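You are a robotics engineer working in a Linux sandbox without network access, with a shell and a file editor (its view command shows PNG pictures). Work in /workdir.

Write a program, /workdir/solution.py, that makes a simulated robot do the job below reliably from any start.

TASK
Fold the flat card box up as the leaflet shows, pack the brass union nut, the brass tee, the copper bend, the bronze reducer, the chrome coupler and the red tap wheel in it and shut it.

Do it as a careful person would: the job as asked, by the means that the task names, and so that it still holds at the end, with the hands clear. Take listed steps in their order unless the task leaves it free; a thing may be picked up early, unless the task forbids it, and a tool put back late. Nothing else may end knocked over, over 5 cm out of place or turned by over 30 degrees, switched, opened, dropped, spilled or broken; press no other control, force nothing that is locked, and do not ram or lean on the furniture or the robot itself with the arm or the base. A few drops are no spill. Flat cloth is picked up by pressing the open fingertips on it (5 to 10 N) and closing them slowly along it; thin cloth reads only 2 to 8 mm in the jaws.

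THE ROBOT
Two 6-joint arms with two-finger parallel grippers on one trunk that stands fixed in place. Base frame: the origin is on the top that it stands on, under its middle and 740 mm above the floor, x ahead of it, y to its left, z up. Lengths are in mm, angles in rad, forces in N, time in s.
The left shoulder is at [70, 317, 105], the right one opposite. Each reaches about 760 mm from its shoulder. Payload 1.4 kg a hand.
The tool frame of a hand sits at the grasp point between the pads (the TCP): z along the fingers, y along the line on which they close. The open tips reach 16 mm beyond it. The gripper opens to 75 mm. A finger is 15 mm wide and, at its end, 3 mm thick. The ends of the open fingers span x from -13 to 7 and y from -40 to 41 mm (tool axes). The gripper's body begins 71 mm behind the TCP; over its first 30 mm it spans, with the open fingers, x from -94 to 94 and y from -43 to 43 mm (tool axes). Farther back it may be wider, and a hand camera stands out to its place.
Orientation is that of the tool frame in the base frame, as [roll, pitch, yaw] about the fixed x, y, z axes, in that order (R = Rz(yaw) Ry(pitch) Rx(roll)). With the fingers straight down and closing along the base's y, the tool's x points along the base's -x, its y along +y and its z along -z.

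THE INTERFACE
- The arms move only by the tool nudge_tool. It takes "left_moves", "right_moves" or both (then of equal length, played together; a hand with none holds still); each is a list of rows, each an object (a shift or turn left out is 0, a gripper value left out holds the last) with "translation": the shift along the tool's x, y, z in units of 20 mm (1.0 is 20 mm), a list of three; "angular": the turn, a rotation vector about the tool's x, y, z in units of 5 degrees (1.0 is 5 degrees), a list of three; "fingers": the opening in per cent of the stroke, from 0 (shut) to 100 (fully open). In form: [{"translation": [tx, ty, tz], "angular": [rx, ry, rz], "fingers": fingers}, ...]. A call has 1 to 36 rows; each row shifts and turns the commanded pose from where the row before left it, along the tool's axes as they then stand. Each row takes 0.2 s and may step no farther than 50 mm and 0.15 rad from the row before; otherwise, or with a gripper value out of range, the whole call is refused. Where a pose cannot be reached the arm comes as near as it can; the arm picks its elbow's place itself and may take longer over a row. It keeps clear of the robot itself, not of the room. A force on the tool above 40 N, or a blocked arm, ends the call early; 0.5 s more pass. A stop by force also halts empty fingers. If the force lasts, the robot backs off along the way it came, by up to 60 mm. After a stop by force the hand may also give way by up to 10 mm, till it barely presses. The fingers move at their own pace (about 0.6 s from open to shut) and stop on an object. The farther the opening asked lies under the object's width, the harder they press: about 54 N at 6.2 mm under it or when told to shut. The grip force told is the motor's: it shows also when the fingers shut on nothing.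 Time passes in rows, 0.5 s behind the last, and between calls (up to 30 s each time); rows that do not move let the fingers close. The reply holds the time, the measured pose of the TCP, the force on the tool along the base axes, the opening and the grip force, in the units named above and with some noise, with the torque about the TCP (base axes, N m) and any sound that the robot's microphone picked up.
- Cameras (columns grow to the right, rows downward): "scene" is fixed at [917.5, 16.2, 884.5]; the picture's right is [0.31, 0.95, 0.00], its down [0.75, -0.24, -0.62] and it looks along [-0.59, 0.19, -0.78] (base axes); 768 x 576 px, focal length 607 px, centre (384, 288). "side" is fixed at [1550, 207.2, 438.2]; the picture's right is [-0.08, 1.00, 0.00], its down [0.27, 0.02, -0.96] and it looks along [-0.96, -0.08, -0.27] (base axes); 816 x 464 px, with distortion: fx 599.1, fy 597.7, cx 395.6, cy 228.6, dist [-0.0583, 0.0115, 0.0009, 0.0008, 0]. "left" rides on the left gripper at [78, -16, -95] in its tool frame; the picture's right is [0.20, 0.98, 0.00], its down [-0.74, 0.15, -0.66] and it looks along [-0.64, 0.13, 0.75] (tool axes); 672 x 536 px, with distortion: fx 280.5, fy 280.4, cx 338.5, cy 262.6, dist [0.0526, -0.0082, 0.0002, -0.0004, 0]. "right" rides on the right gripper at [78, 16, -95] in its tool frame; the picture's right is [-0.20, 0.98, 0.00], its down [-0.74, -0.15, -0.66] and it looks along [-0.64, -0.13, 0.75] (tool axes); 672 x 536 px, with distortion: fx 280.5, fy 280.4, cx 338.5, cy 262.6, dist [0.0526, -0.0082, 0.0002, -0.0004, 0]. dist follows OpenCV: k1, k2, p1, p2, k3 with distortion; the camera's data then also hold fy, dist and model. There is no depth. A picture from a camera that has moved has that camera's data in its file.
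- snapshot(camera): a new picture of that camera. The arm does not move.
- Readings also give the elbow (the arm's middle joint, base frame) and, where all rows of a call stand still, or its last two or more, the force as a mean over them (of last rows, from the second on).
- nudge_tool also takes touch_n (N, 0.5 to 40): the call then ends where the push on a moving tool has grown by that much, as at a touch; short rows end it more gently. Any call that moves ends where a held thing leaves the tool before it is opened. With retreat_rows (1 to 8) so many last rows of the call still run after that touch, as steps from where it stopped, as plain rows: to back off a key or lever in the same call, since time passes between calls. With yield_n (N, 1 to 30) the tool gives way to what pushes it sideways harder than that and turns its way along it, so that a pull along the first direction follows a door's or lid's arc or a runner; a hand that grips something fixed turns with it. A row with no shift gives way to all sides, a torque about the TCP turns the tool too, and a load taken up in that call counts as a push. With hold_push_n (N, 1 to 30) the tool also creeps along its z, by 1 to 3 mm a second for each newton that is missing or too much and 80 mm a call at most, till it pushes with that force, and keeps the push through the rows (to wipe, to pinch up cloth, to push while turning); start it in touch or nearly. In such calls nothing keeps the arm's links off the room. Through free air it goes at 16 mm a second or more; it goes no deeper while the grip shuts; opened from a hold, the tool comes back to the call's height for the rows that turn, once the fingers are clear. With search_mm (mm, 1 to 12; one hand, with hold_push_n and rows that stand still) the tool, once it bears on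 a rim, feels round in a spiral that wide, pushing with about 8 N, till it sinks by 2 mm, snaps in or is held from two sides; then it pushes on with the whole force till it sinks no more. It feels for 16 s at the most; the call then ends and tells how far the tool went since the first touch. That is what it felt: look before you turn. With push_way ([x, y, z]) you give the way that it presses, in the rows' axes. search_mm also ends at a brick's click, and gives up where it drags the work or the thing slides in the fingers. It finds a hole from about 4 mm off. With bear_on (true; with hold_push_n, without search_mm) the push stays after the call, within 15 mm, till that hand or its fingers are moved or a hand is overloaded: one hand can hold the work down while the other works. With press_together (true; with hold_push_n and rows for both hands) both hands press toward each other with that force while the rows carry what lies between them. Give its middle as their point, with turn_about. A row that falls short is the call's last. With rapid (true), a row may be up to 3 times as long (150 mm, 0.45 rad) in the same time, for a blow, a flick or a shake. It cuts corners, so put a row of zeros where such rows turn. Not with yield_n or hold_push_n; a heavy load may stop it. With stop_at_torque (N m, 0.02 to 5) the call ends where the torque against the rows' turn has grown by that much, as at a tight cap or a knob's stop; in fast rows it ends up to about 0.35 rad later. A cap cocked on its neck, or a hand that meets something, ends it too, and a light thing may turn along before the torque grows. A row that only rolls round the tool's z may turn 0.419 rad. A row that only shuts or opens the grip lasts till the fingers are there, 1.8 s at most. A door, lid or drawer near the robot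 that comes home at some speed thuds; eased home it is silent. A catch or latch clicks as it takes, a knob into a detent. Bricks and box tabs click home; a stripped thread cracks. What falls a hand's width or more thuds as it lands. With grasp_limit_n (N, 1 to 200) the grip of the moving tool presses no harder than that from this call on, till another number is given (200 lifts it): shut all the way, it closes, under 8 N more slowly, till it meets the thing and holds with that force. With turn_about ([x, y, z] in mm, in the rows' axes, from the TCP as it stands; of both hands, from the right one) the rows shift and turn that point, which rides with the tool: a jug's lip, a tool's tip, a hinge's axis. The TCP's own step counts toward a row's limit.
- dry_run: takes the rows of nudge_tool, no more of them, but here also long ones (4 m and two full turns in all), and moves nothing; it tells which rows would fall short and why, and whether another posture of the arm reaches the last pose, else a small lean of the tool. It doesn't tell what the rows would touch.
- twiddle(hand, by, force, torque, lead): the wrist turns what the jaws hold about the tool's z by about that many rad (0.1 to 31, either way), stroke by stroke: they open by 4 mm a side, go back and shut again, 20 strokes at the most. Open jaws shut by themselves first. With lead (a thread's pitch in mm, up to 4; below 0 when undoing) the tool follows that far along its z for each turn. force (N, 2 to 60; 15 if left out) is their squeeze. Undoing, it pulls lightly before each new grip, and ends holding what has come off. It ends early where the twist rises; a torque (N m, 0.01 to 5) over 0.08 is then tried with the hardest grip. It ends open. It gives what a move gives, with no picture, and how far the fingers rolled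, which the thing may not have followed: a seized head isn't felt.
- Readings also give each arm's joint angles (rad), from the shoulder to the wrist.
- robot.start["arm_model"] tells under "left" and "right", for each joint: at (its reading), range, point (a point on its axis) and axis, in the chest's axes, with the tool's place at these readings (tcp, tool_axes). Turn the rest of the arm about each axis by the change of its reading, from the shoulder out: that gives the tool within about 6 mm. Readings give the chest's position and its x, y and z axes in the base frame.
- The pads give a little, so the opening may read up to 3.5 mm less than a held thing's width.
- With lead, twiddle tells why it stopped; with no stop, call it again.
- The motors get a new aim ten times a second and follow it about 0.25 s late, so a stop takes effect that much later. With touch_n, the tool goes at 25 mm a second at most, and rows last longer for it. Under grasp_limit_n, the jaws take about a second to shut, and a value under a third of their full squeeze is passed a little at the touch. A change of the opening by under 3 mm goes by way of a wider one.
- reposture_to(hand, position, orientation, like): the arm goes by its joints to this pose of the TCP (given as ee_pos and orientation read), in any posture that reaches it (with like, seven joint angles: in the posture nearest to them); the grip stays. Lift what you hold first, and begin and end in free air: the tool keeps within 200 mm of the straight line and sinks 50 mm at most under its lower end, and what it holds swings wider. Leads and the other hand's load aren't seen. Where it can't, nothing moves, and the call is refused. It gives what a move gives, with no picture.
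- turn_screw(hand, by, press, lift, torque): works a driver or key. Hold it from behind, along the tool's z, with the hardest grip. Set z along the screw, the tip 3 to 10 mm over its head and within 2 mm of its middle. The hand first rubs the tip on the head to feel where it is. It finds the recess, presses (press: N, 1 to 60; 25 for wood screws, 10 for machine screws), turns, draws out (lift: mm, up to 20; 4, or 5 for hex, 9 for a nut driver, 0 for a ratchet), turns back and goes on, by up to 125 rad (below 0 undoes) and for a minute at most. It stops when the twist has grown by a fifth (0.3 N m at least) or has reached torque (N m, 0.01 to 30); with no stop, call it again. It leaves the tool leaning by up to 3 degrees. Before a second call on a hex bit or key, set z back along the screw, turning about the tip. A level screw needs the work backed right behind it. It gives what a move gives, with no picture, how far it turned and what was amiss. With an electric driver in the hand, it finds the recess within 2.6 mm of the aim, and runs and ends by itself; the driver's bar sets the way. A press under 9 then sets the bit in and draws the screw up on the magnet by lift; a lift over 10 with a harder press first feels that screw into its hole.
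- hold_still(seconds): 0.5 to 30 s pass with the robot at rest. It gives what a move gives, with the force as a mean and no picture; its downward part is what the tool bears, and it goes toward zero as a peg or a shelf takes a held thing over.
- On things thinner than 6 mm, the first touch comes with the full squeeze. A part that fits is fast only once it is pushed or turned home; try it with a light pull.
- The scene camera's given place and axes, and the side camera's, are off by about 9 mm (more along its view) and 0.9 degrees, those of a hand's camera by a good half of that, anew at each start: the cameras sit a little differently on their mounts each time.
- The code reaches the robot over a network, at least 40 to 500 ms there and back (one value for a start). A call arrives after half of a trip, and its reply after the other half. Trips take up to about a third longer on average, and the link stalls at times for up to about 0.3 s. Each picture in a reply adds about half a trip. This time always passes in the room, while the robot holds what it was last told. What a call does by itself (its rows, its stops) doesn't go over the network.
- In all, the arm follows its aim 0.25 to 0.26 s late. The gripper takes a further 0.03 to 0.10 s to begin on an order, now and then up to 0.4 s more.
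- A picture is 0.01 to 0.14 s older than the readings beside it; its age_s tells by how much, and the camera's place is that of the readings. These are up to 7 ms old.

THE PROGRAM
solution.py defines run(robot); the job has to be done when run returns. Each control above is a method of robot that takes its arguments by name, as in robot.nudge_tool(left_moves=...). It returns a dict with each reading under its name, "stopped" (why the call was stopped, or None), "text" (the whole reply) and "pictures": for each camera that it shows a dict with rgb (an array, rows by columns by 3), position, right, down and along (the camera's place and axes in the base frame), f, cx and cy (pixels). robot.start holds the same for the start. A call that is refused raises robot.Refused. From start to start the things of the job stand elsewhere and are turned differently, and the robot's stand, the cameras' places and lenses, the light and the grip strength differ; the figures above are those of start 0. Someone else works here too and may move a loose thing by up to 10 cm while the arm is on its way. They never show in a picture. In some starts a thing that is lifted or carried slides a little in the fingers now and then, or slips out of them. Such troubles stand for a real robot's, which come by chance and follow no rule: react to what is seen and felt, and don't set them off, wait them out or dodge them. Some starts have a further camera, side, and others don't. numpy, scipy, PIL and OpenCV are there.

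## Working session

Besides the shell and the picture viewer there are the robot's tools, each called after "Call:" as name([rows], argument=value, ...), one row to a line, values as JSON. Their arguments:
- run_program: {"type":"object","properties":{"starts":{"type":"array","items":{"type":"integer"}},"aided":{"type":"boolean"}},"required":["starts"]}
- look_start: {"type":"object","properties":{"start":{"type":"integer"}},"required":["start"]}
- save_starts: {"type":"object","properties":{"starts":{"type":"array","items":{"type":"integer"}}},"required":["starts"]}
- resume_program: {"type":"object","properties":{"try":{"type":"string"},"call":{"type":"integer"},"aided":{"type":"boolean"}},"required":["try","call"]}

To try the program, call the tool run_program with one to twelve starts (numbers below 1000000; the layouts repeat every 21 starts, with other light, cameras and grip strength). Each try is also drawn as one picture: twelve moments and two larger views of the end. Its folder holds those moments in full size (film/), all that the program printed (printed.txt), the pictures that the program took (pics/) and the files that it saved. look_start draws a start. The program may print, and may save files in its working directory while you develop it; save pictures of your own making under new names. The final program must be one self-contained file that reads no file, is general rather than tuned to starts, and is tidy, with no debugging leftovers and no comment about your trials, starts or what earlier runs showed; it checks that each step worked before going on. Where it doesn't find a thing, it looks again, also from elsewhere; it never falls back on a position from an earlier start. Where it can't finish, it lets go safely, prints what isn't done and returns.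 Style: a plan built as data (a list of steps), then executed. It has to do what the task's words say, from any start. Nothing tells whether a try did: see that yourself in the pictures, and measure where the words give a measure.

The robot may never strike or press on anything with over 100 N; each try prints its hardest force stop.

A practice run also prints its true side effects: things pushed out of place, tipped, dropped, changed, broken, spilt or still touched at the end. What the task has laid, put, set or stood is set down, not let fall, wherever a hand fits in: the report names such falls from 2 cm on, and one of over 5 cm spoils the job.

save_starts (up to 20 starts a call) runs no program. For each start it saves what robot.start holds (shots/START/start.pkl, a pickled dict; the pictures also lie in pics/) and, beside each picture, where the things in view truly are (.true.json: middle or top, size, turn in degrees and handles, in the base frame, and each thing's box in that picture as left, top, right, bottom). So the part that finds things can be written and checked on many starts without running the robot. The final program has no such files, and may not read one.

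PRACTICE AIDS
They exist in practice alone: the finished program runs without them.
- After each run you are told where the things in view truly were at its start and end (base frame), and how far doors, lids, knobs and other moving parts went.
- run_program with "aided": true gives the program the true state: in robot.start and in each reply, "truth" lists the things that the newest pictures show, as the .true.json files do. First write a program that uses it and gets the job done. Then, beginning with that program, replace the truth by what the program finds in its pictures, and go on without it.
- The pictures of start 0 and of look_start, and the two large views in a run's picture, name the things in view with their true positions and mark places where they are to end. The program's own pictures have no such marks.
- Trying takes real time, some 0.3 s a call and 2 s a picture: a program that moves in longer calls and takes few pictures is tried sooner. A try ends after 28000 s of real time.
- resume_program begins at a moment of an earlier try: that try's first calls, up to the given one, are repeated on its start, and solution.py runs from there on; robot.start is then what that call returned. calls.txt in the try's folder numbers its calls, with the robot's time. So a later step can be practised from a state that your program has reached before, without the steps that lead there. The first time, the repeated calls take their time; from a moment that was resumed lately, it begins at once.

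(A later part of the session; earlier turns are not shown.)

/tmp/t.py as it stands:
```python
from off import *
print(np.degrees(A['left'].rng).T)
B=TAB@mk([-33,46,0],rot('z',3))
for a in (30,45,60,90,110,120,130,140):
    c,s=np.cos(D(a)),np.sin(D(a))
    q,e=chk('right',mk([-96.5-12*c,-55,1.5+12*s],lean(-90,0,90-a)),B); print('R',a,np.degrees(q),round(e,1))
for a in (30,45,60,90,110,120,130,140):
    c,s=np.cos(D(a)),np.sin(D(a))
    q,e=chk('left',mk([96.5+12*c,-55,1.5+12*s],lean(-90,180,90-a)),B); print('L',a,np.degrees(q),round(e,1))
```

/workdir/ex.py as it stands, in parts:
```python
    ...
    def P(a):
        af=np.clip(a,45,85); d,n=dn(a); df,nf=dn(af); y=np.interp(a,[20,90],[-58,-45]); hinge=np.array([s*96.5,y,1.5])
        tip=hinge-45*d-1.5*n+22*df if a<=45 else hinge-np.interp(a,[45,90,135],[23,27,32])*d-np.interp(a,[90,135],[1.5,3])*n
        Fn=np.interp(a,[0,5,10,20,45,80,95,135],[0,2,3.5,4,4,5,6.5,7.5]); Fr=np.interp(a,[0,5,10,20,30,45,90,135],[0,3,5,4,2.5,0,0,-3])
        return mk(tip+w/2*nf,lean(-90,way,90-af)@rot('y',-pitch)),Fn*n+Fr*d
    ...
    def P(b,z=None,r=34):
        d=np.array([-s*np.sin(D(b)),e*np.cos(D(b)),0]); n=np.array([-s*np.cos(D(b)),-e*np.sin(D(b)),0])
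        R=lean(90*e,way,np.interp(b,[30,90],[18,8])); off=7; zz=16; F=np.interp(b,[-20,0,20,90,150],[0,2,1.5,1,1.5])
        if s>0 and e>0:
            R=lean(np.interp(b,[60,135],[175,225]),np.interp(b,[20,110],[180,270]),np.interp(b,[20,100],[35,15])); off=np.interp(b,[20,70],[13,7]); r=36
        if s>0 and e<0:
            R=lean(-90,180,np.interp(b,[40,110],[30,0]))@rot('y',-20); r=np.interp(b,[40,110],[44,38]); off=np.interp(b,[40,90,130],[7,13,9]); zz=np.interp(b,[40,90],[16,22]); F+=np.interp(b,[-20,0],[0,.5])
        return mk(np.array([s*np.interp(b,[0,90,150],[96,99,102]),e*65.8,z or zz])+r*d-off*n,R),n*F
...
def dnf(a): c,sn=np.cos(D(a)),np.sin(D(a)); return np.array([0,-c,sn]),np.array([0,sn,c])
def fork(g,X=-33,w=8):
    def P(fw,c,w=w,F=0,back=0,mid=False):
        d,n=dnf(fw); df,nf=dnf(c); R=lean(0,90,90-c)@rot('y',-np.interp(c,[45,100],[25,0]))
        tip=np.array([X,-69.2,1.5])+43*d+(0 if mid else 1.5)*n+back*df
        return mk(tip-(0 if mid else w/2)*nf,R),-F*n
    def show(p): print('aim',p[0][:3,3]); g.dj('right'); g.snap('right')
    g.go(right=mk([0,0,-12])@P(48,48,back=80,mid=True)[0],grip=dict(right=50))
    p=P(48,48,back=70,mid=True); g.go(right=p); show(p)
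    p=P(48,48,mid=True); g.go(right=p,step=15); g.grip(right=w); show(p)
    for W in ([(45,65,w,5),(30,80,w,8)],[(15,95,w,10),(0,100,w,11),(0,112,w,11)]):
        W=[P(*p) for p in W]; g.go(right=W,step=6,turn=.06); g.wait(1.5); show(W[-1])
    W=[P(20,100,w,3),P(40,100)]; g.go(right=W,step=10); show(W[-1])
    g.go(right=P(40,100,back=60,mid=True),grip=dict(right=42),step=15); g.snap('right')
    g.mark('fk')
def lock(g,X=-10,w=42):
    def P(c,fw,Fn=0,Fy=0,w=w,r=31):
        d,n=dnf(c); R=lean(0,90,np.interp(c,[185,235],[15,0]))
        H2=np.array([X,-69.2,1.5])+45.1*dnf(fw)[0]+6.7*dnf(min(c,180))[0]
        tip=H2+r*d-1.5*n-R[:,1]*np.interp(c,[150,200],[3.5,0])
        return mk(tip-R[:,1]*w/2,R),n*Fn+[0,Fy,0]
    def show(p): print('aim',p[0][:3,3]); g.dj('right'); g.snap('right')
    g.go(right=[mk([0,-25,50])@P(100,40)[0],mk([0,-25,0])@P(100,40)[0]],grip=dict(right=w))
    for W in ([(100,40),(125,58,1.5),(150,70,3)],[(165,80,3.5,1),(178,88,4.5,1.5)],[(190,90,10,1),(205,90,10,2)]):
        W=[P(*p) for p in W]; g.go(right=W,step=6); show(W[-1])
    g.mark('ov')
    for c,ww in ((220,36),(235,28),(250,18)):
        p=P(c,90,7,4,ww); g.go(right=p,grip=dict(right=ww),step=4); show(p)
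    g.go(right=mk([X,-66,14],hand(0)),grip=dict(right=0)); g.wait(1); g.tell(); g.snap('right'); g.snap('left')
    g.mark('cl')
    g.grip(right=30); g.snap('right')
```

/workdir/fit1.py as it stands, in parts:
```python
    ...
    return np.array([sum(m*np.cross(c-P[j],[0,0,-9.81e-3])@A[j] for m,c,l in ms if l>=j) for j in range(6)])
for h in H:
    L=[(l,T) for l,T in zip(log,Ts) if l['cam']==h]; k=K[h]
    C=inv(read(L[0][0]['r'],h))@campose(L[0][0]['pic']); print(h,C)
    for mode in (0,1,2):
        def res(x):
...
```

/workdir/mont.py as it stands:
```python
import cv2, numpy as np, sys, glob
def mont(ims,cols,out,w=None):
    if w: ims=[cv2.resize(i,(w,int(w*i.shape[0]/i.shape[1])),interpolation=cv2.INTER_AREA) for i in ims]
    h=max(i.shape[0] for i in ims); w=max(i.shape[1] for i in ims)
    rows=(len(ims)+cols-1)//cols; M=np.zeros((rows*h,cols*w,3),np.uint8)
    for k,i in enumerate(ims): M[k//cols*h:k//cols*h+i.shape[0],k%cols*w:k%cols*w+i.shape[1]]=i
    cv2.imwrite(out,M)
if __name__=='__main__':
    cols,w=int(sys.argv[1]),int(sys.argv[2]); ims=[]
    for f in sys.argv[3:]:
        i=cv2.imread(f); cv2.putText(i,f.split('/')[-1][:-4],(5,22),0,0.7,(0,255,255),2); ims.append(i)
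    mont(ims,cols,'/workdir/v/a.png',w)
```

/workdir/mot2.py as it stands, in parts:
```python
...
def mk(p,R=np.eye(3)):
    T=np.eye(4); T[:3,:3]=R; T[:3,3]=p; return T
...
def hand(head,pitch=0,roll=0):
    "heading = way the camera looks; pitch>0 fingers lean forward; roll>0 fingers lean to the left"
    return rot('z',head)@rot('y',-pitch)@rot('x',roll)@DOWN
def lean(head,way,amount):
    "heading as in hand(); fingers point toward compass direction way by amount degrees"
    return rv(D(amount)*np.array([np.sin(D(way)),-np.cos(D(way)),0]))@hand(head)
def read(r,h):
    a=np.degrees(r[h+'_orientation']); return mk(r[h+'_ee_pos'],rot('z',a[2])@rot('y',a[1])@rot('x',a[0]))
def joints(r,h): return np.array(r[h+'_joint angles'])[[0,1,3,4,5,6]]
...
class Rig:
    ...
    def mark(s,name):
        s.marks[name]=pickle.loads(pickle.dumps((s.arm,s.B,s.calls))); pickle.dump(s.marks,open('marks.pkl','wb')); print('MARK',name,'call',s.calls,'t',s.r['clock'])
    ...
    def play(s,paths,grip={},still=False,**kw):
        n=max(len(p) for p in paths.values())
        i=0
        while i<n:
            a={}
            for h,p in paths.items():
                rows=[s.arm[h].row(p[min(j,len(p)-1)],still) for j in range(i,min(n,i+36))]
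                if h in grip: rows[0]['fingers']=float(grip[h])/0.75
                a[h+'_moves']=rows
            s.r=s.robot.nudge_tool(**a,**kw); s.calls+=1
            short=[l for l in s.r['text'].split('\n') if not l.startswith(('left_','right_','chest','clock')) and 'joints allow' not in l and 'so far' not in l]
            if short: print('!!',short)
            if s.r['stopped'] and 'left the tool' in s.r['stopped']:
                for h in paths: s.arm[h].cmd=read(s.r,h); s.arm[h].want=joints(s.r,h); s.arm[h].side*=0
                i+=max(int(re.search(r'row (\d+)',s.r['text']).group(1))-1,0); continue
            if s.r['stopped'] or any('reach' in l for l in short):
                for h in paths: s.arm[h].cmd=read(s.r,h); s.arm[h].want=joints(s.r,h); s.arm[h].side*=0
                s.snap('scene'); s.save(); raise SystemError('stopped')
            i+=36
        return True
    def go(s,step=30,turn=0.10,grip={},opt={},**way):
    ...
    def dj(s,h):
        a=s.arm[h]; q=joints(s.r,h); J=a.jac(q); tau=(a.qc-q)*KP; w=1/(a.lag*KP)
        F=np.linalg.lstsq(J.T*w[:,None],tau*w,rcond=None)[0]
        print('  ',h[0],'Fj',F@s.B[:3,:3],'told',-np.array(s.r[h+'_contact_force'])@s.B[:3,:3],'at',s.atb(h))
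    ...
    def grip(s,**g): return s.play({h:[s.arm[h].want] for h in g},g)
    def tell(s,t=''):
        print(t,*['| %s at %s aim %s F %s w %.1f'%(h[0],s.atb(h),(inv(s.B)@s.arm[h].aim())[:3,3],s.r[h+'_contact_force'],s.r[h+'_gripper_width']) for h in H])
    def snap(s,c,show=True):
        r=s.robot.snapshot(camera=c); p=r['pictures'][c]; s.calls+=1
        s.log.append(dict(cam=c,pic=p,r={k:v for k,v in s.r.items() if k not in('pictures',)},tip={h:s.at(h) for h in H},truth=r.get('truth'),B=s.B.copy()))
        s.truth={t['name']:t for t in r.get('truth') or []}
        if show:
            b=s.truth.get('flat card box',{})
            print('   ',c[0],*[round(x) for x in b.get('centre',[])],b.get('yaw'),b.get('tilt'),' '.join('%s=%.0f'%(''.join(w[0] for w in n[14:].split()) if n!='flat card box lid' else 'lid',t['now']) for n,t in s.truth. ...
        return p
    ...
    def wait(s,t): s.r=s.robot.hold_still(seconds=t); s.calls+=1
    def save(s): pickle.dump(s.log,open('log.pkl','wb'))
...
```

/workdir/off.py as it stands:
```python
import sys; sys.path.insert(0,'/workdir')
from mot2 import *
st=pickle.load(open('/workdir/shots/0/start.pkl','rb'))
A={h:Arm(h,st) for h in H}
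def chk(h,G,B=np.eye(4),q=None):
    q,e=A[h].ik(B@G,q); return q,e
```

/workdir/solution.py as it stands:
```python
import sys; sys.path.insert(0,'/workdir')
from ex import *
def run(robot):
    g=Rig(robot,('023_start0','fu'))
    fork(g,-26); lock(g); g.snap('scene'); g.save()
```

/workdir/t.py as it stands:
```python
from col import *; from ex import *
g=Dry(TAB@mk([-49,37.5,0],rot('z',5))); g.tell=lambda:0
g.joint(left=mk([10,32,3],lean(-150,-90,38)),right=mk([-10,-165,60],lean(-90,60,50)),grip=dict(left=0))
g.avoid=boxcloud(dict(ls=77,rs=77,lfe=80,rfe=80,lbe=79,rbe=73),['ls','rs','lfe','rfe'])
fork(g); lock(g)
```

```bash
cd /workdir
python3 - <<'E'
s=open('/workdir/mot2.py').read()
s=s.replace("""                for h in paths: s.arm[h].cmd=read(s.r,h); s.arm[h].want=joints(s.r,h); s.arm[h].side*=0
                i+=max""","""                for h in H:
                    a=s.arm[h]; a.cmd=read(s.r,h)
                    if h not in paths: paths={**paths,h:[np.r_[a.want,a.F]]}
                i+=max""")
open('/workdir/mot2.py','w').write(s)
s=open('/workdir/ex.py').read()
s=s.replace("""    for W in ([(45,65,w,5),(30,80,w,8)],[(15,95,w,10),(0,100,w,11),(0,112,w,11)]):""","""    for W in ([(45,65,w,4),(35,85,w,6)],[(28,110,w,6),(26,130,w,6)]):""")
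s=s.replace("W=[P(20,100,w,3),P(40,100)]","W=[P(35,115,w,2),P(45,105)]").replace("P(40,100,back=60,mid=True)","P(45,105,back=60,mid=True)").replace("def fork(g,X=-33,w=8)","def fork(g,X=-33,w=6)")
s=s.replace("    g.go(right=mk([0,0,-12])@P(48,48,back=80","    RO=lean(-120,-90,40); g.go(left=[mk([9,32,3],RO),mk([9,32,12],RO),mk([15,42,12],RO),(mk([15,42,3],RO),[0,0,-18])])\n    g.go(right=mk([0,0,-12])@P(48,48,back=80")
open('/workdir/ex.py','w').write(s)
E
sed -i 's/fork(g); lock(g)/g.avoid=boxcloud(dict(ls=77,rs=77,lfe=80,rfe=80,lbe=79,rbe=73),["ls","rs","lfe","rfe","lbe","rbe"]); fork(g,-30)/' t.py; python3 t.py
```

```text
   rows 19 hands (181, 'body', 'f1', 15) table {'left': (0, 'f2', 18), 'right': (74, 'arm', 18)} pole 160 box (1000000000.0,)
   rows 15 hands (178, 'body', 'f1', 6) table {'left': (0, 'f2', 0)} pole 162 box (14, 'lbe', 'body', 'l', 0)
ik short by 0.2, tilt 4
   rows 14 hands (148, 'body', 'f1', 13) table {'right': (74, 'arm', 0)} pole 273 box (75, 'lfe', 'f1', 'r', 13)
ik short by 0.1, tilt 2
   rows 1 hands (141, 'body', 'f1', 0) table {'right': (79, 'arm', 0)} pole 273 box (74, 'lfe', 'f1', 'r', 0)
aim [ -30.  -144.8   85.5]
   rows 5 hands (115, 'f1', 'f1', 4) table {'right': (65, 'f1', 4)} pole 271 box (15, 'lfe', 'f1', 'r', 4)
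   rows 1 hands (132, 'f1', 'f1', 0) table {'right': (68, 'f1', 0)} pole 271 box (20, 'lfe', 'f1', 'r', 0)
aim [-30.  -98.   33.5]
   rows 15 hands (81, 'body', 'body', 14) table {'right': (68, 'f1', 0)} pole 261 box (21, 'lfe', 'f1', 'r', 0)
aim [ -30.  -106.6   27.1]
   rows 14 hands (3, 'body', 'body', 12) table {'right': (53, 'body', 13)} pole 221 box (13, 'lfe', 'f1', 'r', 12)
aim [ -30.  -109.5   23.6]
   rows 7 hands (4, 'body', 'body', 0) table {'right': (58, 'f1', 0)} pole 225 box (13, 'lfe', 'f1', 'r', 0)
aim [ -30.  -101.4   33.7]
   rows 4 hands (38, 'body', 'body', 0) table {'right': (56, 'f1', 0)} pole 239 box (13, 'lfe', 'f1', 'r', 0)
MARK fk 19.0
```

```bash
cd /workdir && python3 - <<'E'
s=open('/workdir/ex.py').read()
s=s.replace("RO=lean(-120,-90,40); g.go(left=[mk([9,32,3],RO),mk([9,32,12],RO),mk([15,42,12],RO),(mk([15,42,3],RO),[0,0,-18])])","RO=lean(-100,-90,30); g.go(left=[mk([9,32,3],lean(-150,-90,38)),mk([9,32,15],RO),mk([0,95,15],RO),(mk([0,95,3],RO),[0,0,-20])])")
open('/workdir/ex.py','w').write(s)
E
sed -i 's/fork(g,-30)/fork(g,-30); lock(g)/' t.py; python3 t.py | grep rows; sed -i 's/fork(g,-26)/fork(g,-30)/' solution.py
```

```text
   rows 19 hands (181, 'body', 'f1', 15) table {'left': (0, 'f2', 18), 'right': (74, 'arm', 18)} pole 160 box (1000000000.0,)
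   rows 21 hands (158, 'body', 'f1', 9) table {'left': (0, 'f2', 0)} pole 159 box (13, 'lbe', 'body', 'l', 0)
   rows 14 hands (180, 'f1', 'f1', 13) table {'right': (74, 'arm', 0)} pole 273 box (75, 'lfe', 'f1', 'r', 13)
   rows 1 hands (173, 'f1', 'f1', 0) table {'right': (79, 'arm', 0)} pole 273 box (74, 'lfe', 'f1', 'r', 0)
   rows 5 hands (141, 'f2', 'f1', 4) table {'right': (65, 'f1', 4)} pole 271 box (15, 'lfe', 'f1', 'r', 4)
   rows 1 hands (162, 'f2', 'f1', 0) table {'right': (68, 'f1', 0)} pole 271 box (20, 'lfe', 'f1', 'r', 0)
   rows 15 hands (114, 'body', 'body', 14) table {'right': (68, 'f1', 0)} pole 261 box (21, 'lfe', 'f1', 'r', 0)
   rows 14 hands (20, 'body', 'body', 13) table {'right': (53, 'body', 13)} pole 221 box (13, 'lfe', 'f1', 'r', 12)
   rows 7 hands (34, 'body', 'body', 0) table {'right': (58, 'f1', 0)} pole 225 box (13, 'lfe', 'f1', 'r', 0)
   rows 4 hands (74, 'body', 'body', 0) table {'right': (56, 'f1', 0)} pole 239 box (13, 'lfe', 'f1', 'r', 0)
   rows 8 hands (92, 'body', 'body', 0) table {'right': (77, 'arm', 7)} pole 246 box (47, 'lfe', 'f1', 'r', 0)
   rows 15 hands (100, 'body', 'f1', 14) table {'right': (66, 'f1', 14)} pole 258 box (41, 'lfe', 'f1', 'r', 12)
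   rows 6 hands (77, 'body', 'body', 5) table {'right': (49, 'f1', 5)} pole 254 box (31, 'rfe', 'f2', 'r', 5)
   rows 5 hands (67, 'body', 'body', 4) table {'right': (35, 'f1', 4)} pole 250 box (24, 'rfe', 'f2', 'r', 4)
   rows 3 hands (63, 'body', 'body', 2) table {'right': (28, 'f1', 2)} pole 247 box (22, 'rfe', 'f2', 'r', 2)
   rows 2 hands (58, 'body', 'body', 1) table {'right': (22, 'f1', 1)} pole 243 box (20, 'rfe', 'f2', 'r', 1)
   rows 2 hands (59, 'body', 'body', 0) table {'right': (21, 'f1', 1)} pole 244 box (17, 'rfe', 'f2', 'r', 1)
   rows 2 hands (63, 'body', 'body', 0) table {'right': (27, 'f1', 0)} pole 245 box (15, 'rfe', 'f2', 'r', 1)
   rows 1 hands (66, 'body', 'body', 0) table {'right': (17, 'f1', 0)} pole 246 box (15, 'rfe', 'f2', 'r', 0)
```

Call:
resume_program(try="023_start0", call=108, aided=true)

```text
start 0: the program ran to its end; ended at 259 s after 38 calls; force stops 0; side effects: carton inner is still touched; carton back is still touched; picture: runs/027_start0/film.png
truly, at the start (base frame, mm): flat card box middle [255.0, 144.0, 2.0], turned 40.0 degrees; brass union nut middle [527.0, 415.0, 12.0], turned -96.0 degrees; flat card box inside top [254.0, 145.0, 3.0], turned 40.0 degrees; brass tee middle [520.0, 353.0, 14.0], turned -96.0 degrees; copper bend middle [514.0, 283.0, 13.0], turned -96.0 degrees; bronze reducer middle [597.0, 408.0, 14.0], turned -96.0 degrees; chrome coupler middle [591.0, 346.0, 14.0], turned -96.0 degrees; red tap wheel middle [585.0, 284.0, 13.0], turned -96.0 degrees; pink t-shirt middle [361.0, 523.0, 35.0], its own corners (two of the hem, then the upper outer ends) [[415.0, 462.0, 2.0], [349.0, 503.0, 1.0], [419.0, 604.0, 1.0], [353.0, 428.0, 3.0]], the middle of its top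 edge [334.0, 625.0, 2.0], 17% lying open; flat card box right lid wing middle [223.0, 353.0, 2.0], turned to 0.0 degrees (shut 90.0, open 0.0); flat card box lid flap middle [89.0, 344.0, 2.0], turned to 0.0 degrees (shut 90.0, open 0.0); flat card box lid middle [141.0, 281.0, 2.0], turned to -0.0 degrees (shut 90.0, open 0.0); flat card box right back ear middle [289.0, 290.0, 2.0], turned to 0.0 degrees (shut 90.0, open 0.0); flat card box inner wall middle [346.0, 34.0, 2.0], turned to 0.0 degrees (shut 90.0, open 0.0); flat card box back wall middle [197.0, 214.0, 2.0], turned to -0.0 degrees (shut 90.0, open 0.0); flat card box left front ear middle [224.0, -5.0, 2.0], turned to -0.0 degrees (shut 90.0, open 0.0)
truly, at the end (base frame, mm): flat card box middle [332.0, -42.0, 2.0], turned 50.0 degrees; brass union nut middle [527.0, 415.0, 12.0], turned -96.0 degrees; flat card box inside top [331.0, -41.0, 4.0], turned 50.0 degrees; brass tee middle [520.0, 353.0, 14.0], turned -96.0 degrees; copper bend middle [514.0, 283.0, 13.0], turned -96.0 degrees; bronze reducer middle [597.0, 408.0, 14.0], turned -96.0 degrees; chrome coupler middle [591.0, 346.0, 14.0], turned -96.0 degrees; red tap wheel middle [585.0, 284.0, 13.0], turned -96.0 degrees; flat card box wall top middle [392.0, -92.0, 45.0], turned to 99.3 degrees (shut 90.0, open 0.0); flat card box back wall middle [262.0, 17.0, 2.0], turned to -2.9 degrees (shut 90.0, open 0.0); flat card box inner wall middle [373.0, -76.0, 46.0], turned to 3.5 degrees (shut 90.0, open 0.0); flat card box front wall middle [390.0, -91.0, 23.0], turned to 74.3 degrees (shut 90.0, open 0.0); flat card box lid middle [196.0, 73.0, 2.0], turned to 2.0 degrees (shut 90.0, open 0.0); flat card box left front ear middle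 [339.0, -137.0, 23.0], turned to 89.1 degrees (shut 90.0, open 0.0); flat card box right back ear middle [323.0, 60.0, 26.0], turned to 73.0 degrees (shut 90.0, open 0.0); flat card box left back ear middle [233.0, -51.0, 25.0], turned to 78.9 degrees (shut 90.0, open 0.0)
truly, parts that move: flat card box right lid wing turns from 90 (shut) to 0 (open) degrees: 0 at the start, 0 to 0 on the way, 0 at the end; flat card box lid flap turns from 90 (shut) to 0 (open) degrees: 0 at the start, 0 to 0 on the way, 0 at the end; flat card box lid turns from 90 (shut) to 0 (open) degrees: -0 at the start, -0 to 2.4 on the way, 2 at the end; flat card box right back ear turns from 90 (shut) to 0 (open) degrees: 0 at the start, 0 to 73.1 on the way, 73 at the end; flat card box inner wall turns from 90 (shut) to 0 (open) degrees: 0 at the start, 0 to 11.5 on the way, 3.5 at the end; flat card box back wall turns from 90 (shut) to 0 (open) degrees: -0 at the start, -3.4 to 0.2 on the way, -2.9 at the end; flat card box left front ear turns from 90 (shut) to 0 (open) degrees: -0 at the start, -0 to 116.6 on the way, 89.1 at the end; flat card box left back ear turns from 90 (shut) to 0 (open) degrees: 79 at the start, 78.9 to 79 on the way, 78.9 at the end
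30.  -144.8   85.5]
   r Fj [-0.  -0.1 -0.1] told [-1.6  4.8 -0.2] at [ -28.5 -144.3   82.6]
    r 332 -42 2 50.0 0 iw=1 rbe=73 wt=1 lbe=79 fw=48 lfe=79
aim [-30.  -98.   33.5]
   r Fj [ 0.4 -0.1  0.3] told [-0.3  0.2 -0.6] at [-30.6 -95.3  32.9]
    r 332 -42 2 50.0 0 wt=1 iw=1 fw=47 lfe=79 rbe=73 lbe=79
aim [ -30.  -106.6   27.1]
   r Fj [ 0.1 -4.4 -4.5] told [-1.5 -1.1 -5.4] at [ -31.3 -105.8   25.9]
    r 332 -42 1 50.0 0 wt=32 iw=11 fw=37 lfe=79 rbe=73 lbe=79
!! ['stopped in row 14 (right hand): the held thing left the tool; the commanded pose is now the measured one']
aim [ -30.  -109.5   23.6]
   r Fj [ 0.5 -1.1 -1.6] told [-0.6  0.3 -4.6] at [ -30.8 -109.6   18. ]
    r 333 -42 2 50.0 0 iw=9 wt=96 fw=20 lfe=79 rbe=73 lbe=79
aim [ -30.  -101.4   33.7]
   r Fj [ 0.  -0.3  0.7] told [ 4.2 -1.6  1.8] at [ -30.3 -102.5   33.1]
    r 333 -42 2 50.0 0 iw=2 wt=56 fw=42 lfe=79 rbe=73 lbe=79
    r 333 -42 2 50.0 0 iw=1 wt=52 lfe=79 rbe=73 lbe=79 fw=42
MARK fk call 126 t 238.1
ik short by 0.1, tilt 12
ik short by 0.1, tilt 2
aim [-10.  -76.4  57.7]
   r Fj [ 0.1  0.9 -2.5] told [-2.1  2.5 -3.8] at [-10.1 -73.5  55.4]
    r 333 -42 2 50.0 0 wt=68 iw=3 fw=79 lfe=95 rbe=73 lbe=79
aim [-10.  -54.9  43.6]
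   r Fj [-0.2  2.4 -9.1] told [-2.8  5.5 -8.1] at [-10.4 -58.2  48.2]
    r 333 -42 2 50.0 0 wt=69 iw=5 fw=93 lfe=115 rbe=73 lbe=79
aim [-10.  -54.5  31.6]
   r Fj [ -0.2  -1.7 -16.8] told [ -0.5   1.4 -15.6] at [-10.2 -60.9  47.3]
    r 333 -42 1 50.0 0 wt=74 iw=7 fw=92 lfe=117 rbe=73 lbe=79
MARK ov call 133 t 249.2
aim [-10.  -55.7  26.4]
   r Fj [  0.   -1.3 -12.5] told [ -1.3   1.6 -13.1] at [-10.7 -57.5  42.4]
    r 333 -42 1 50.0 0 wt=87 iw=8 fw=92 lfe=116 rbe=73 lbe=79
aim [-10.  -57.5  22.1]
   r Fj [  0.3  -3.2 -12.3] told [ -2.6  -0.1 -13.3] at [-10.5 -56.7  43.4]
    r 333 -42 1 50.0 0 wt=90 iw=8 fw=89 lfe=112 rbe=73 lbe=79
aim [-10.  -59.5  18. ]
   r Fj [ -0.1  -3.6 -16.7] told [  0.3  -3.1 -14.6] at [-11.5 -63.9  43.7]
    r 333 -42 2 50.0 0 wt=95 bw=-1 iw=7 fw=86 lfe=104 rbe=73 lbe=79
 | l at [  3.2 105.8   2.6] aim [-0.1 95.   3. ] F [-1.3, 0.7, 13.7] w 0.0 | r at [-10.9 -71.3  44.7] aim [-10.1 -66.   14. ] F [-1.6, -1.1, 15.8] w 0.0
    r 332 -42 2 50.0 1 wt=100 bw=-3 iw=4 fw=73 lfe=89 lid=2 rbe=73 lbe=79
    l 332 -42 2 50.0 1 wt=100 bw=-3 iw=4 fw=73 lfe=89 lid=2 rbe=73 lbe=79
MARK cl call 143 t 257.0
    r 332 -42 2 50.0 1 wt=99 bw=-3 iw=4 fw=74 lid=2 lfe=89 rbe=73 lbe=79
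    s 332 -42 2 50.0 1 wt=99 bw=-3 iw=4 fw=74 lid=2 lfe=89 rbe=73 lbe=79
```

```bash
cd /workdir && ls runs/027_start0/pics/*.png | sed 's/.*\///' | tr '\n' ' '; grep -h "^    [rls] " runs/015_start0/printed.txt | tail -12; python3 - <<'E'
import pickle
L=pickle.load(open('runs/027_start0/log.pkl','rb'))
for l in L[6:]:
    print(l['cam'],[(t['name'][14:],t.get('now'),t['centre']) for t in l['truth'] if 'ear' in t['name'] or 'side' in t['name']])
E
python3 mont.py 3 560 $(ls runs/027_start0/pics/*.png | tail -10 | sed -n '1p;2p;3p;4p;7p;10p')
```

```text
143_right.png 148_right.png 151_right.png 154_right.png 159_right.png 161_right.png 163_right.png 167_right.png 169_right.png 171_right.png 173_right.png 175_right.png 177_right.png 180_right.png 181_left.png 184_right.png 185_scene.png Traceback (most recent call last):
  File "<stdin>", line 4, in <module>
KeyError: 'centre'
```

View /workdir/v/a.png

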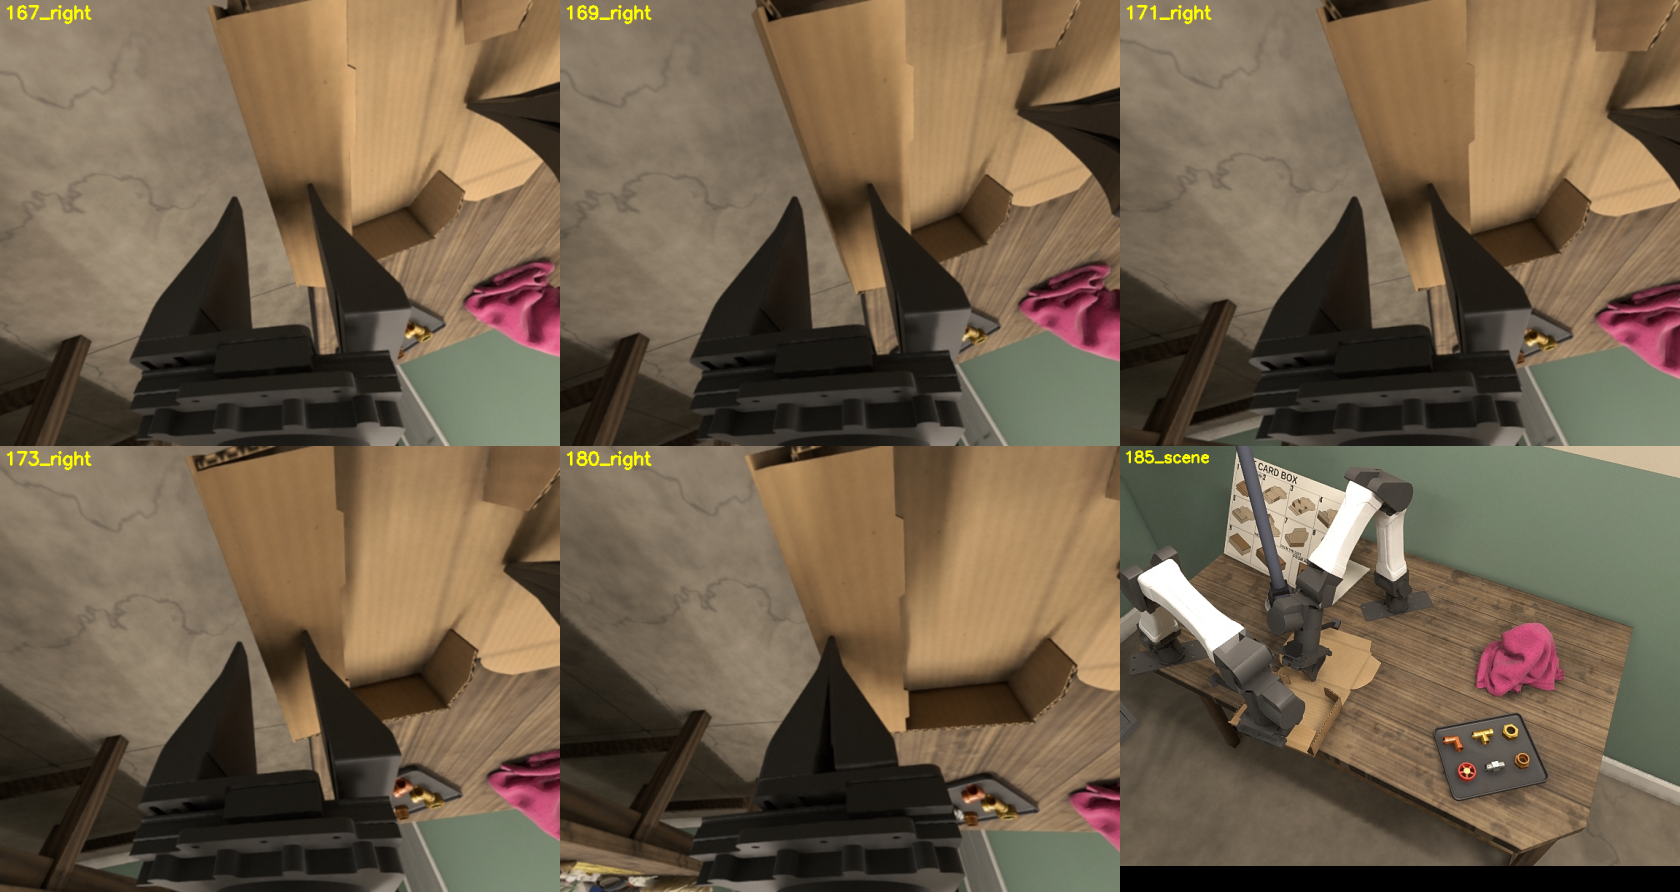

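```bash
cd /workdir && python3 - <<'E'
import pickle
L=pickle.load(open('runs/027_start0/log.pkl','rb'))
print([t for t in L[7]['truth'] if 'ear' in t['name']][0])
for l in L[5:]:
    print(l['cam'],[(t['name'][14:],t.get('now'),[v for k,v in t.items() if k in('middle','top','position','at')]) for t in l['truth'] if 'front ear' in t['name'] or ' side' in t['name']])
E
tail -30 runs/015_start0/printed.txt | cut -c1-170
```

```text
{'name': 'flat card box left front ear', 'centre': [326.0, -133.0, 28.0], 'handles': [[332.0, -111.0, 21.0]], 'moves': 'turns', 'axis': [-0.09, -0.11, 0.99], 'pivot': [318.0, -161.0, 24.0], 'now': 115.2, 'shut_open': [90.0, 0.0]}
right [('left front ear', 79.0, [])]
right [('left front ear', 94.9, [])]
right [('left front ear', 115.2, [])]
right [('left front ear', 116.6, [])]
right [('left front ear', 115.7, [])]
right [('left front ear', 112.5, [])]
right [('left front ear', 104.1, [])]
right [('left front ear', 88.7, [])]
left [('left front ear', 88.7, [])]
right [('left front ear', 89.1, [])]
scene [('left front ear', 89.1, [])]
   r Fj [ 4.4 -0.  -0.9] told [ 6.3 -0.6  1.2] at [-93.4 -30.7  29.6]
    right box [341.0, -24.0, 1.0] 50.0 0 {'left side': 96.1, 'right side': 0.4, 'right back ear': 0.6}
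   r Fj [ 5.1 -0.1 -2.5] told [ 6.8 -1.2  0.1] at [-89.1 -30.3  28.6]
    right box [341.0, -24.0, 1.0] 50.0 0 {'left side': 104.8, 'right side': 0.4, 'right back ear': 0.6}
   r Fj [ 4.6 -0.2 -2.5] told [ 6.8 -1.2  0.4] at [-81.8 -30.7  27.4]
    right box [341.0, -24.0, 1.0] 50.0 0 {'left side': 119.0, 'right side': 0.4, 'right back ear': 0.6}
   r Fj [ 4.4 -0.1 -3.7] told [ 4.7 -0.1 -0.6] at [-76.8 -31.3  25.3]
    right box [341.0, -24.0, 1.0] 50.0 0 {'left side': 128.5, 'right side': 0.4, 'right back ear': 0.6}
   r Fj [ 4.5  0.1 -5.6] told [ 7.  -0.6 -2.8] at [-74.4 -31.4  22.4]
    right box [341.0, -24.0, 1.0] 50.0 0 {'left side': 134.9, 'left front ear': -1.2, 'right side': 0.4, 'right back ear': 0.6, 'left back ear': -1.2}
   r Fj [ 5.7  0.6 -9.5] told [ 6.4  0.6 -6.3] at [-73.6 -31.9  21. ]
    right box [341.0, -24.0, 1.0] 50.0 0 {'left side': 137.6, 'left front ear': -6.1, 'right side': 0.4, 'right back ear': 0.6, 'left back ear': -6.0}
   r Fj [  6.3   1.1 -13.8] told [  6.1  -0.3 -10.7] at [-72.4 -32.   19.4]
    right box [341.0, -24.0, 1.0] 50.0 0 {'left side': 141.8, 'left front ear': -14.7, 'right side': 0.4, 'right back ear': 0.6, 'left back ear': -14.7}
   r Fj [  6.9   1.9 -18.9] told [  4.5   1.4 -15.6] at [-72.4 -31.6  16.3]
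    right box [341.0, -24.0, 1.0] 50.0 0 {'left side': 146.3, 'left front ear': -26.5, 'right side': 0.4, 'right back ear': 0.6, 'left back ear': -26.5}
MARK over call 55 t 72.3
   r Fj [-0.3 -0.2  1.8] told [-2.2  0.5 -0.8] at [-122.6  -30.8   15.3]
    right box [341.0, -24.0, 1.0] 50.0 0 {'left side': 83.6, 'left front ear': -10.3, 'right side': 0.4, 'right back ear': 0.6, 'left back ear': -10.3}
MARK end call 57 t 76.6
    scene box [341.0, -24.0, 1.0] 50.0 0 {'left side': 83.6, 'left front ear': -10.3, 'right side': 0.4, 'right back ear': 0.6, 'left back ear': -10.3}
```

```bash
cd /workdir && python3 - <<'E'
import pickle,numpy as np
for run in ('023','027'):
  L=pickle.load(open('runs/%s_start0/log.pkl'%run,'rb'))
  for l in L[4:]:
    T={t['name'][14:]:t for t in l['truth']}
    B=l['B']; tip=(np.linalg.inv(B)@l['tip']['right'])[:3,3]
    print(l['cam'],[(k[:7],t['now'],round(90-np.degrees(np.arcsin(np.hypot(*t['axis'][:2]))))) for k,t in T.items() if 'front ear' in k],[T[k]['now'] for k in('front wall','wall top','inner wall') if k in T])
E
```

```text
right [] [48.1, 1.4, 1.4]
right [('left fr', 90.0, 75)] [90.0, 3.5, 2.7]
right [('left fr', 123.2, 73)] [97.8, 16.5, 12.6]
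right [('left fr', 129.7, 73), ('right f', 132.2, 72)] [99.5, 50.8, 13.3]
right [('left fr', 131.9, 73), ('right f', 132.8, 73)] [99.3, 53.3, 13.5]
right [('left fr', 133.6, 76), ('right f', 134.2, 76)] [98.2, 57.7, 13.8]
right [('left fr', 134.7, 78), ('right f', 135.2, 77)] [97.1, 61.7, 13.4]
right [('left fr', 134.5, 83), ('right f', 135.0, 83)] [93.8, 72.3, 10.6]
right [('left fr', 129.1, 88), ('right f', 129.8, 88)] [89.3, 87.8, 7.3]
left [('left fr', 129.0, 88), ('right f', 129.8, 88)] [89.2, 87.9, 7.3]
right [('left fr', 102.6, 89), ('right f', 105.1, 89)] [78.3, 95.6, 9.2]
scene [('left fr', 101.1, 89), ('right f', 103.7, 89)] [78.2, 95.6, 9.2]
right [('left fr', 79.0, 76)] [41.6, 56.5, 1.9]
right [('left fr', 79.0, 76)] [41.6, 52.4, 1.4]
right [('left fr', 94.9, 76)] [78.7, 68.0, 2.7]
right [('left fr', 115.2, 82)] [93.1, 68.9, 5.2]
right [('left fr', 116.6, 84)] [92.3, 73.6, 7.4]
right [('left fr', 115.7, 89)] [91.6, 86.7, 7.5]
right [('left fr', 112.5, 88)] [89.4, 90.2, 7.7]
right [('left fr', 104.1, 88)] [85.9, 95.0, 6.7]
right [('left fr', 88.7, 89)] [73.3, 99.5, 3.5]
left [('left fr', 88.7, 89)] [73.3, 99.5, 3.5]
right [('left fr', 89.1, 89)] [74.3, 99.3, 3.5]
scene [('left fr', 89.1, 89)] [74.3, 99.3, 3.5]
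```

```bash
cd /workdir
python3 - <<'E'
s=open('/workdir/ex.py').read()
a=s.index('def lock(')
s=s[:a]+'''def lock(g,X=-10,w=44):
    def P(c,fw,Fn=0,Fy=0,w=w,r=35):
        d,n=dnf(c); R=lean(0,90,np.interp(c,[185,225],[15,0]))
        H2=np.array([X,-69.2,1.5])+45.1*dnf(fw)[0]+6.7*dnf(min(c,180))[0]
        tip=H2+r*d-1.5*n-R[:,1]*np.interp(c,[150,200],[3.5,0])
        return mk(tip-R[:,1]*w/2,R),n*Fn+[0,Fy,0]
    def show(p): print('aim',p[0][:3,3]); g.dj('right'); g.snap('right')
    g.go(right=[mk([0,-25,50])@P(95,42)[0],mk([0,-25,0])@P(95,42)[0]],grip=dict(right=w))
    for W in ([(95,42),(115,58,1.4),(138,70,2.2),(156,77,3)],[(170,80,4.5),(180,81,6)],[(190,83,10,.5),(205,86,10,2)]):
        W=[P(*p) for p in W]; g.go(right=W,step=6); show(W[-1])
    g.mark('ov')
    p=P(222,88,7,4,36); g.go(right=p,grip=dict(right=36),step=4); show(p)
    p=(mk([X,-54,9],hand(0)),[0,1,-3]); g.go(right=p,step=5); show(p)
    p=(mk([X,-60,9],hand(0)),[0,1,0]); g.go(right=p,grip=dict(right=22),step=4); show(p)
    g.go(right=mk([X,-66,9],hand(0)),grip=dict(right=0),step=3); g.wait(1); g.tell(); g.snap('right'); g.snap('left')
    g.mark('cl')
    g.grip(right=30); g.snap('right')
'''
open('/workdir/ex.py','w').write(s)
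E
cat > solution.py <<'E'
import sys; sys.path.insert(0,'/workdir')
from ex import *
def run(robot):
    g=Rig(robot,('027_start0','fk'))
    lock(g); g.snap('scene'); g.save()
E
sed -i "s/''.join(w\[0\] for w in n\[14:\].split()) if n!='flat card box lid' else 'lid',t\['now'\]) for/''.join(w[0] for w in n[14:].split()) if n!='flat card box lid' else 'lid',t['now'])+('(%.0f)'%(90-np.degrees(np.arcsin(np.hypot(*t['axis'][:2])))) if 'front ear' in n else '') for/" mot2.py; grep -n "front ear" mot2.py | cut -c1-60
```

```text
151:            print('   ',c[0],*[round(x) for x in b.get('
```

Call:
resume_program(try="027_start0", call=126, aided=true)

```text
start 0: the program ran to its end; ended at 262 s after 20 calls; force stops 0; side effects: carton inner is still touched; carton back is still touched; picture: runs/028_start0/film.png
truly, at the start (base frame, mm): flat card box middle [255.0, 144.0, 2.0], turned 40.0 degrees; brass union nut middle [527.0, 415.0, 12.0], turned -96.0 degrees; flat card box inside top [254.0, 145.0, 3.0], turned 40.0 degrees; brass tee middle [520.0, 353.0, 14.0], turned -96.0 degrees; copper bend middle [514.0, 283.0, 13.0], turned -96.0 degrees; bronze reducer middle [597.0, 408.0, 14.0], turned -96.0 degrees; chrome coupler middle [591.0, 346.0, 14.0], turned -96.0 degrees; red tap wheel middle [585.0, 284.0, 13.0], turned -96.0 degrees; pink t-shirt middle [361.0, 523.0, 35.0], its own corners (two of the hem, then the upper outer ends) [[415.0, 462.0, 2.0], [349.0, 503.0, 1.0], [419.0, 604.0, 1.0], [353.0, 428.0, 3.0]], the middle of its top edge [334.0, 625.0, 2.0], 17% lying open; flat card box right lid wing middle [223.0, 353.0, 2.0], turned to 0.0 degrees (shut 90.0, open 0.0); flat card box lid flap middle [89.0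, 344.0, 2.0], turned to 0.0 degrees (shut 90.0, open 0.0); flat card box lid middle [141.0, 281.0, 2.0], turned to -0.0 degrees (shut 90.0, open 0.0); flat card box right back ear middle [289.0, 290.0, 2.0], turned to 0.0 degrees (shut 90.0, open 0.0); flat card box inner wall middle [346.0, 34.0, 2.0], turned to 0.0 degrees (shut 90.0, open 0.0); flat card box back wall middle [197.0, 214.0, 2.0], turned to -0.0 degrees (shut 90.0, open 0.0); flat card box left front ear middle [224.0, -5.0, 2.0], turned to -0.0 degrees (shut 90.0, open 0.0)
truly, at the end (base frame, mm): flat card box middle [333.0, -42.0, 2.0], turned 50.0 degrees; brass union nut middle [527.0, 415.0, 12.0], turned -96.0 degrees; flat card box inside top [331.0, -41.0, 3.0], turned 50.0 degrees; brass tee middle [520.0, 353.0, 14.0], turned -96.0 degrees; copper bend middle [514.0, 283.0, 13.0], turned -96.0 degrees; bronze reducer middle [597.0, 408.0, 14.0], turned -96.0 degrees; chrome coupler middle [591.0, 346.0, 14.0], turned -96.0 degrees; red tap wheel middle [585.0, 284.0, 13.0], turned -96.0 degrees; flat card box wall top middle [385.0, -86.0, 48.0], turned to 71.2 degrees (shut 90.0, open 0.0); flat card box inner wall middle [372.0, -75.0, 32.0], turned to 74.0 degrees (shut 90.0, open 0.0); flat card box front wall middle [386.0, -87.0, 24.0], turned to 86.8 degrees (shut 90.0, open 0.0); flat card box back wall middle [262.0, 17.0, 1.0], turned to -0.1 degrees (shut 90.0, open 0.0); flat card box left front ear middle [339.0, -137.0, 25.0], turned to 89.3 degrees (shut 90.0, open 0.0); flat card box lid middle [196.0, 73.0, 2.0], turned to 0.6 degrees (shut 90.0, open 0.0); flat card box right back ear middle [324.0, 61.0, 25.0], turned to 73.0 degrees (shut 90.0, open 0.0); flat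 card box right front ear middle [427.0, -32.0, 25.0], turned to 89.3 degrees (shut 90.0, open 0.0)
truly, parts that move: flat card box right lid wing turns from 90 (shut) to 0 (open) degrees: 0 at the start, 0 to 0 on the way, 0 at the end; flat card box lid flap turns from 90 (shut) to 0 (open) degrees: 0 at the start, 0 to 0 on the way, 0 at the end; flat card box lid turns from 90 (shut) to 0 (open) degrees: -0 at the start, -0 to 0.8 on the way, 0.6 at the end; flat card box right back ear turns from 90 (shut) to 0 (open) degrees: 0 at the start, 0 to 73.1 on the way, 73 at the end; flat card box inner wall turns from 90 (shut) to 0 (open) degrees: 0 at the start, 0 to 82.1 on the way, 74 at the end; flat card box back wall turns from 90 (shut) to 0 (open) degrees: -0 at the start, -0.6 to 0.2 on the way, -0.1 at the end; flat card box left front ear turns from 90 (shut) to 0 (open) degrees: -0 at the start, -0 to 107.5 on the way, 89.3 at the end; flat card box left back ear turns from 90 (shut) to 0 (open) degrees: 79 at the start, 78.9 to 79 on the way, 78.9 at the end
ik short by 0.1, tilt 12
ik short by 0.1, tilt 4
aim [-10.  -66.1  57.3]
   r Fj [-0.4  0.6 -3.8] told [-2.2  2.7 -4.1] at [-10.2 -62.6  56.4]
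    r 333 -42 2 50.0 0 wt=71 iw=4 fw=81 lfe=100(78) rbe=73 lbe=79
aim [-10.  -57.2  41.5]
   r Fj [-0.4 -0.8 -6.3] told [-2.   2.6 -4.5] at [-10.5 -52.7  39.2]
    r 333 -42 2 50.0 0 wt=87 iw=7 fw=90 lfe=108(90) rbe=73 lbe=79
aim [-10.  -55.1  30.2]
   r Fj [ -0.3  -3.1 -12.4] told [ -2.6   1.9 -12.7] at [-11.1 -54.2  36.3]
    r 333 -42 1 50.0 0 wt=91 iw=11 fw=91 lfe=103(88) rbe=73 lbe=79
MARK ov call 133 t 249.6
aim [-10.  -55.1  23.9]
   r Fj [  0.1  -2.6 -10.9] told [ -1.1   1.4 -11.7] at [-11.1 -50.3  37.8]
    r 333 -42 1 50.0 0 wt=90 iw=15 fw=91 lfe=103(88) rbe=73 lbe=79
aim [-10. -54.   9.]
   r Fj [ -0.   -1.1 -18.4] told [ -0.2   3.  -17.1] at [-10.9 -49.8  35.5]
    r 333 -42 1 50.0 0 wt=88 iw=20 fw=91 lfe=102(88) rbe=73 lbe=79
aim [-10. -60.   9.]
   r Fj [ 0.1 -0.7 -6.7] told [-0.8  0.8 -6.1] at [-10.7 -59.2  22.5]
    r 333 -42 2 50.0 0 wt=98 iw=53 fw=90 lfe=90(90) rbe=73 rfe=90(90)
 | l at [  3.2 105.8   2.6] aim [-0.1 95.   3. ] F [-0.6, 0.6, 12.6] w 0.0 | r at [-10.7 -62.9  22.9] aim [-10.1 -66.    9. ] F [-1.3, -2.3, 6.3] w 14.8
    r 333 -42 2 50.0 0 wt=83 iw=82 fw=89 lfe=90(89) rfe=90(89) rbe=73
    l 333 -42 2 50.0 0 wt=83 iw=82 fw=89 lfe=90(88) rfe=90(89) rbe=73
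MARK cl call 143 t 258.6
    r 333 -42 2 50.0 0 wt=71 iw=74 fw=87 lfe=89(88) rbe=73 rfe=89(88)
    s 333 -42 2 50.0 0 wt=71 iw=74 fw=87 lfe=89(88) rbe=73 rfe=89(88)
```

```bash
cd /workdir && python3 mont.py 2 672 $(ls runs/028_start0/pics/*.png | tail -5 | head -4); python3 - <<'E'
import pickle,numpy as np
L=pickle.load(open('runs/028_start0/log.pkl','rb'))
l=L[-4]; print(l['r']['text']); Bi=np.linalg.inv(l['B'])
for t in l['truth']:
    if 'wall' in t['name'] or 'ear' in t['name']: print(t['name'],t['now'],(Bi@[*t['centre'],1])[:3].round(1),(Bi@[*t['pivot'],1])[:3].round(1))
E
```

```text
clock: 258.6
left_ee_pos: [247.8, 40.2, 13.2]
left_orientation: [3.093, 0.45, 2.319]
left_contact_force: [-0.6, 0.6, 12.6]
left_mean force: [-1.02, 1.0, 13.17]
left_ft_torque: [-0.03, -0.05, -0.01]
left_gripper_width: 0.0
left_grasp_force: 41.6
left_joint angles: [0.986, 0.059, 0.0, 2.246, 0.398, 1.689, 0.148]
left_elbow: [80.1, 269.9, 368.9]
right_ee_pos: [374.6, -90.8, 37.7]
right_orientation: [3.079, 0.03, -2.246]
right_contact_force: [-1.3, -2.3, 6.3]
right_mean force: [-1.21, -1.42, 6.27]
right_ft_torque: [0.46, 0.35, 0.03]
right_gripper_width: 14.8
right_grasp_force: 53.8
right_joint angles: [0.592, 0.6, 0.0, 1.386, 1.147, 1.503, -0.305]
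right_elbow: [200.0, -205.9, 322.9]
chest position: [-0.2, 0.1, 105.1]
chest axes: [[1.0, 0.0, 0.0002], [0.0, 1.0, 0.0], [-0.0002, 0.0, 1.0]]
flat card box wall top 83.1 [ -0.9 -67.4  47. ] [ -0.5 -70.9  47. ]
flat card box inner wall 81.8 [ -0.8 -58.1  26. ] [ -0.7 -64.5  47. ]
flat card box front wall 88.7 [ -0.5 -70.9  24. ] [ -0.4 -69.5   2. ]
flat card box back wall -0.1 [-0.6 90.9  1. ] [ 0.3 68.1  2. ]
flat card box left front ear 89.5 [-69.  -67.1  25. ] [-97.3 -66.   25. ]
flat card box right front ear 89.5 [ 68. -67.  25.] [ 96.4 -66.6  25. ]
flat card box right back ear 73.0 [72.4 72.5 24. ] [97.2 64.6 25. ]
```

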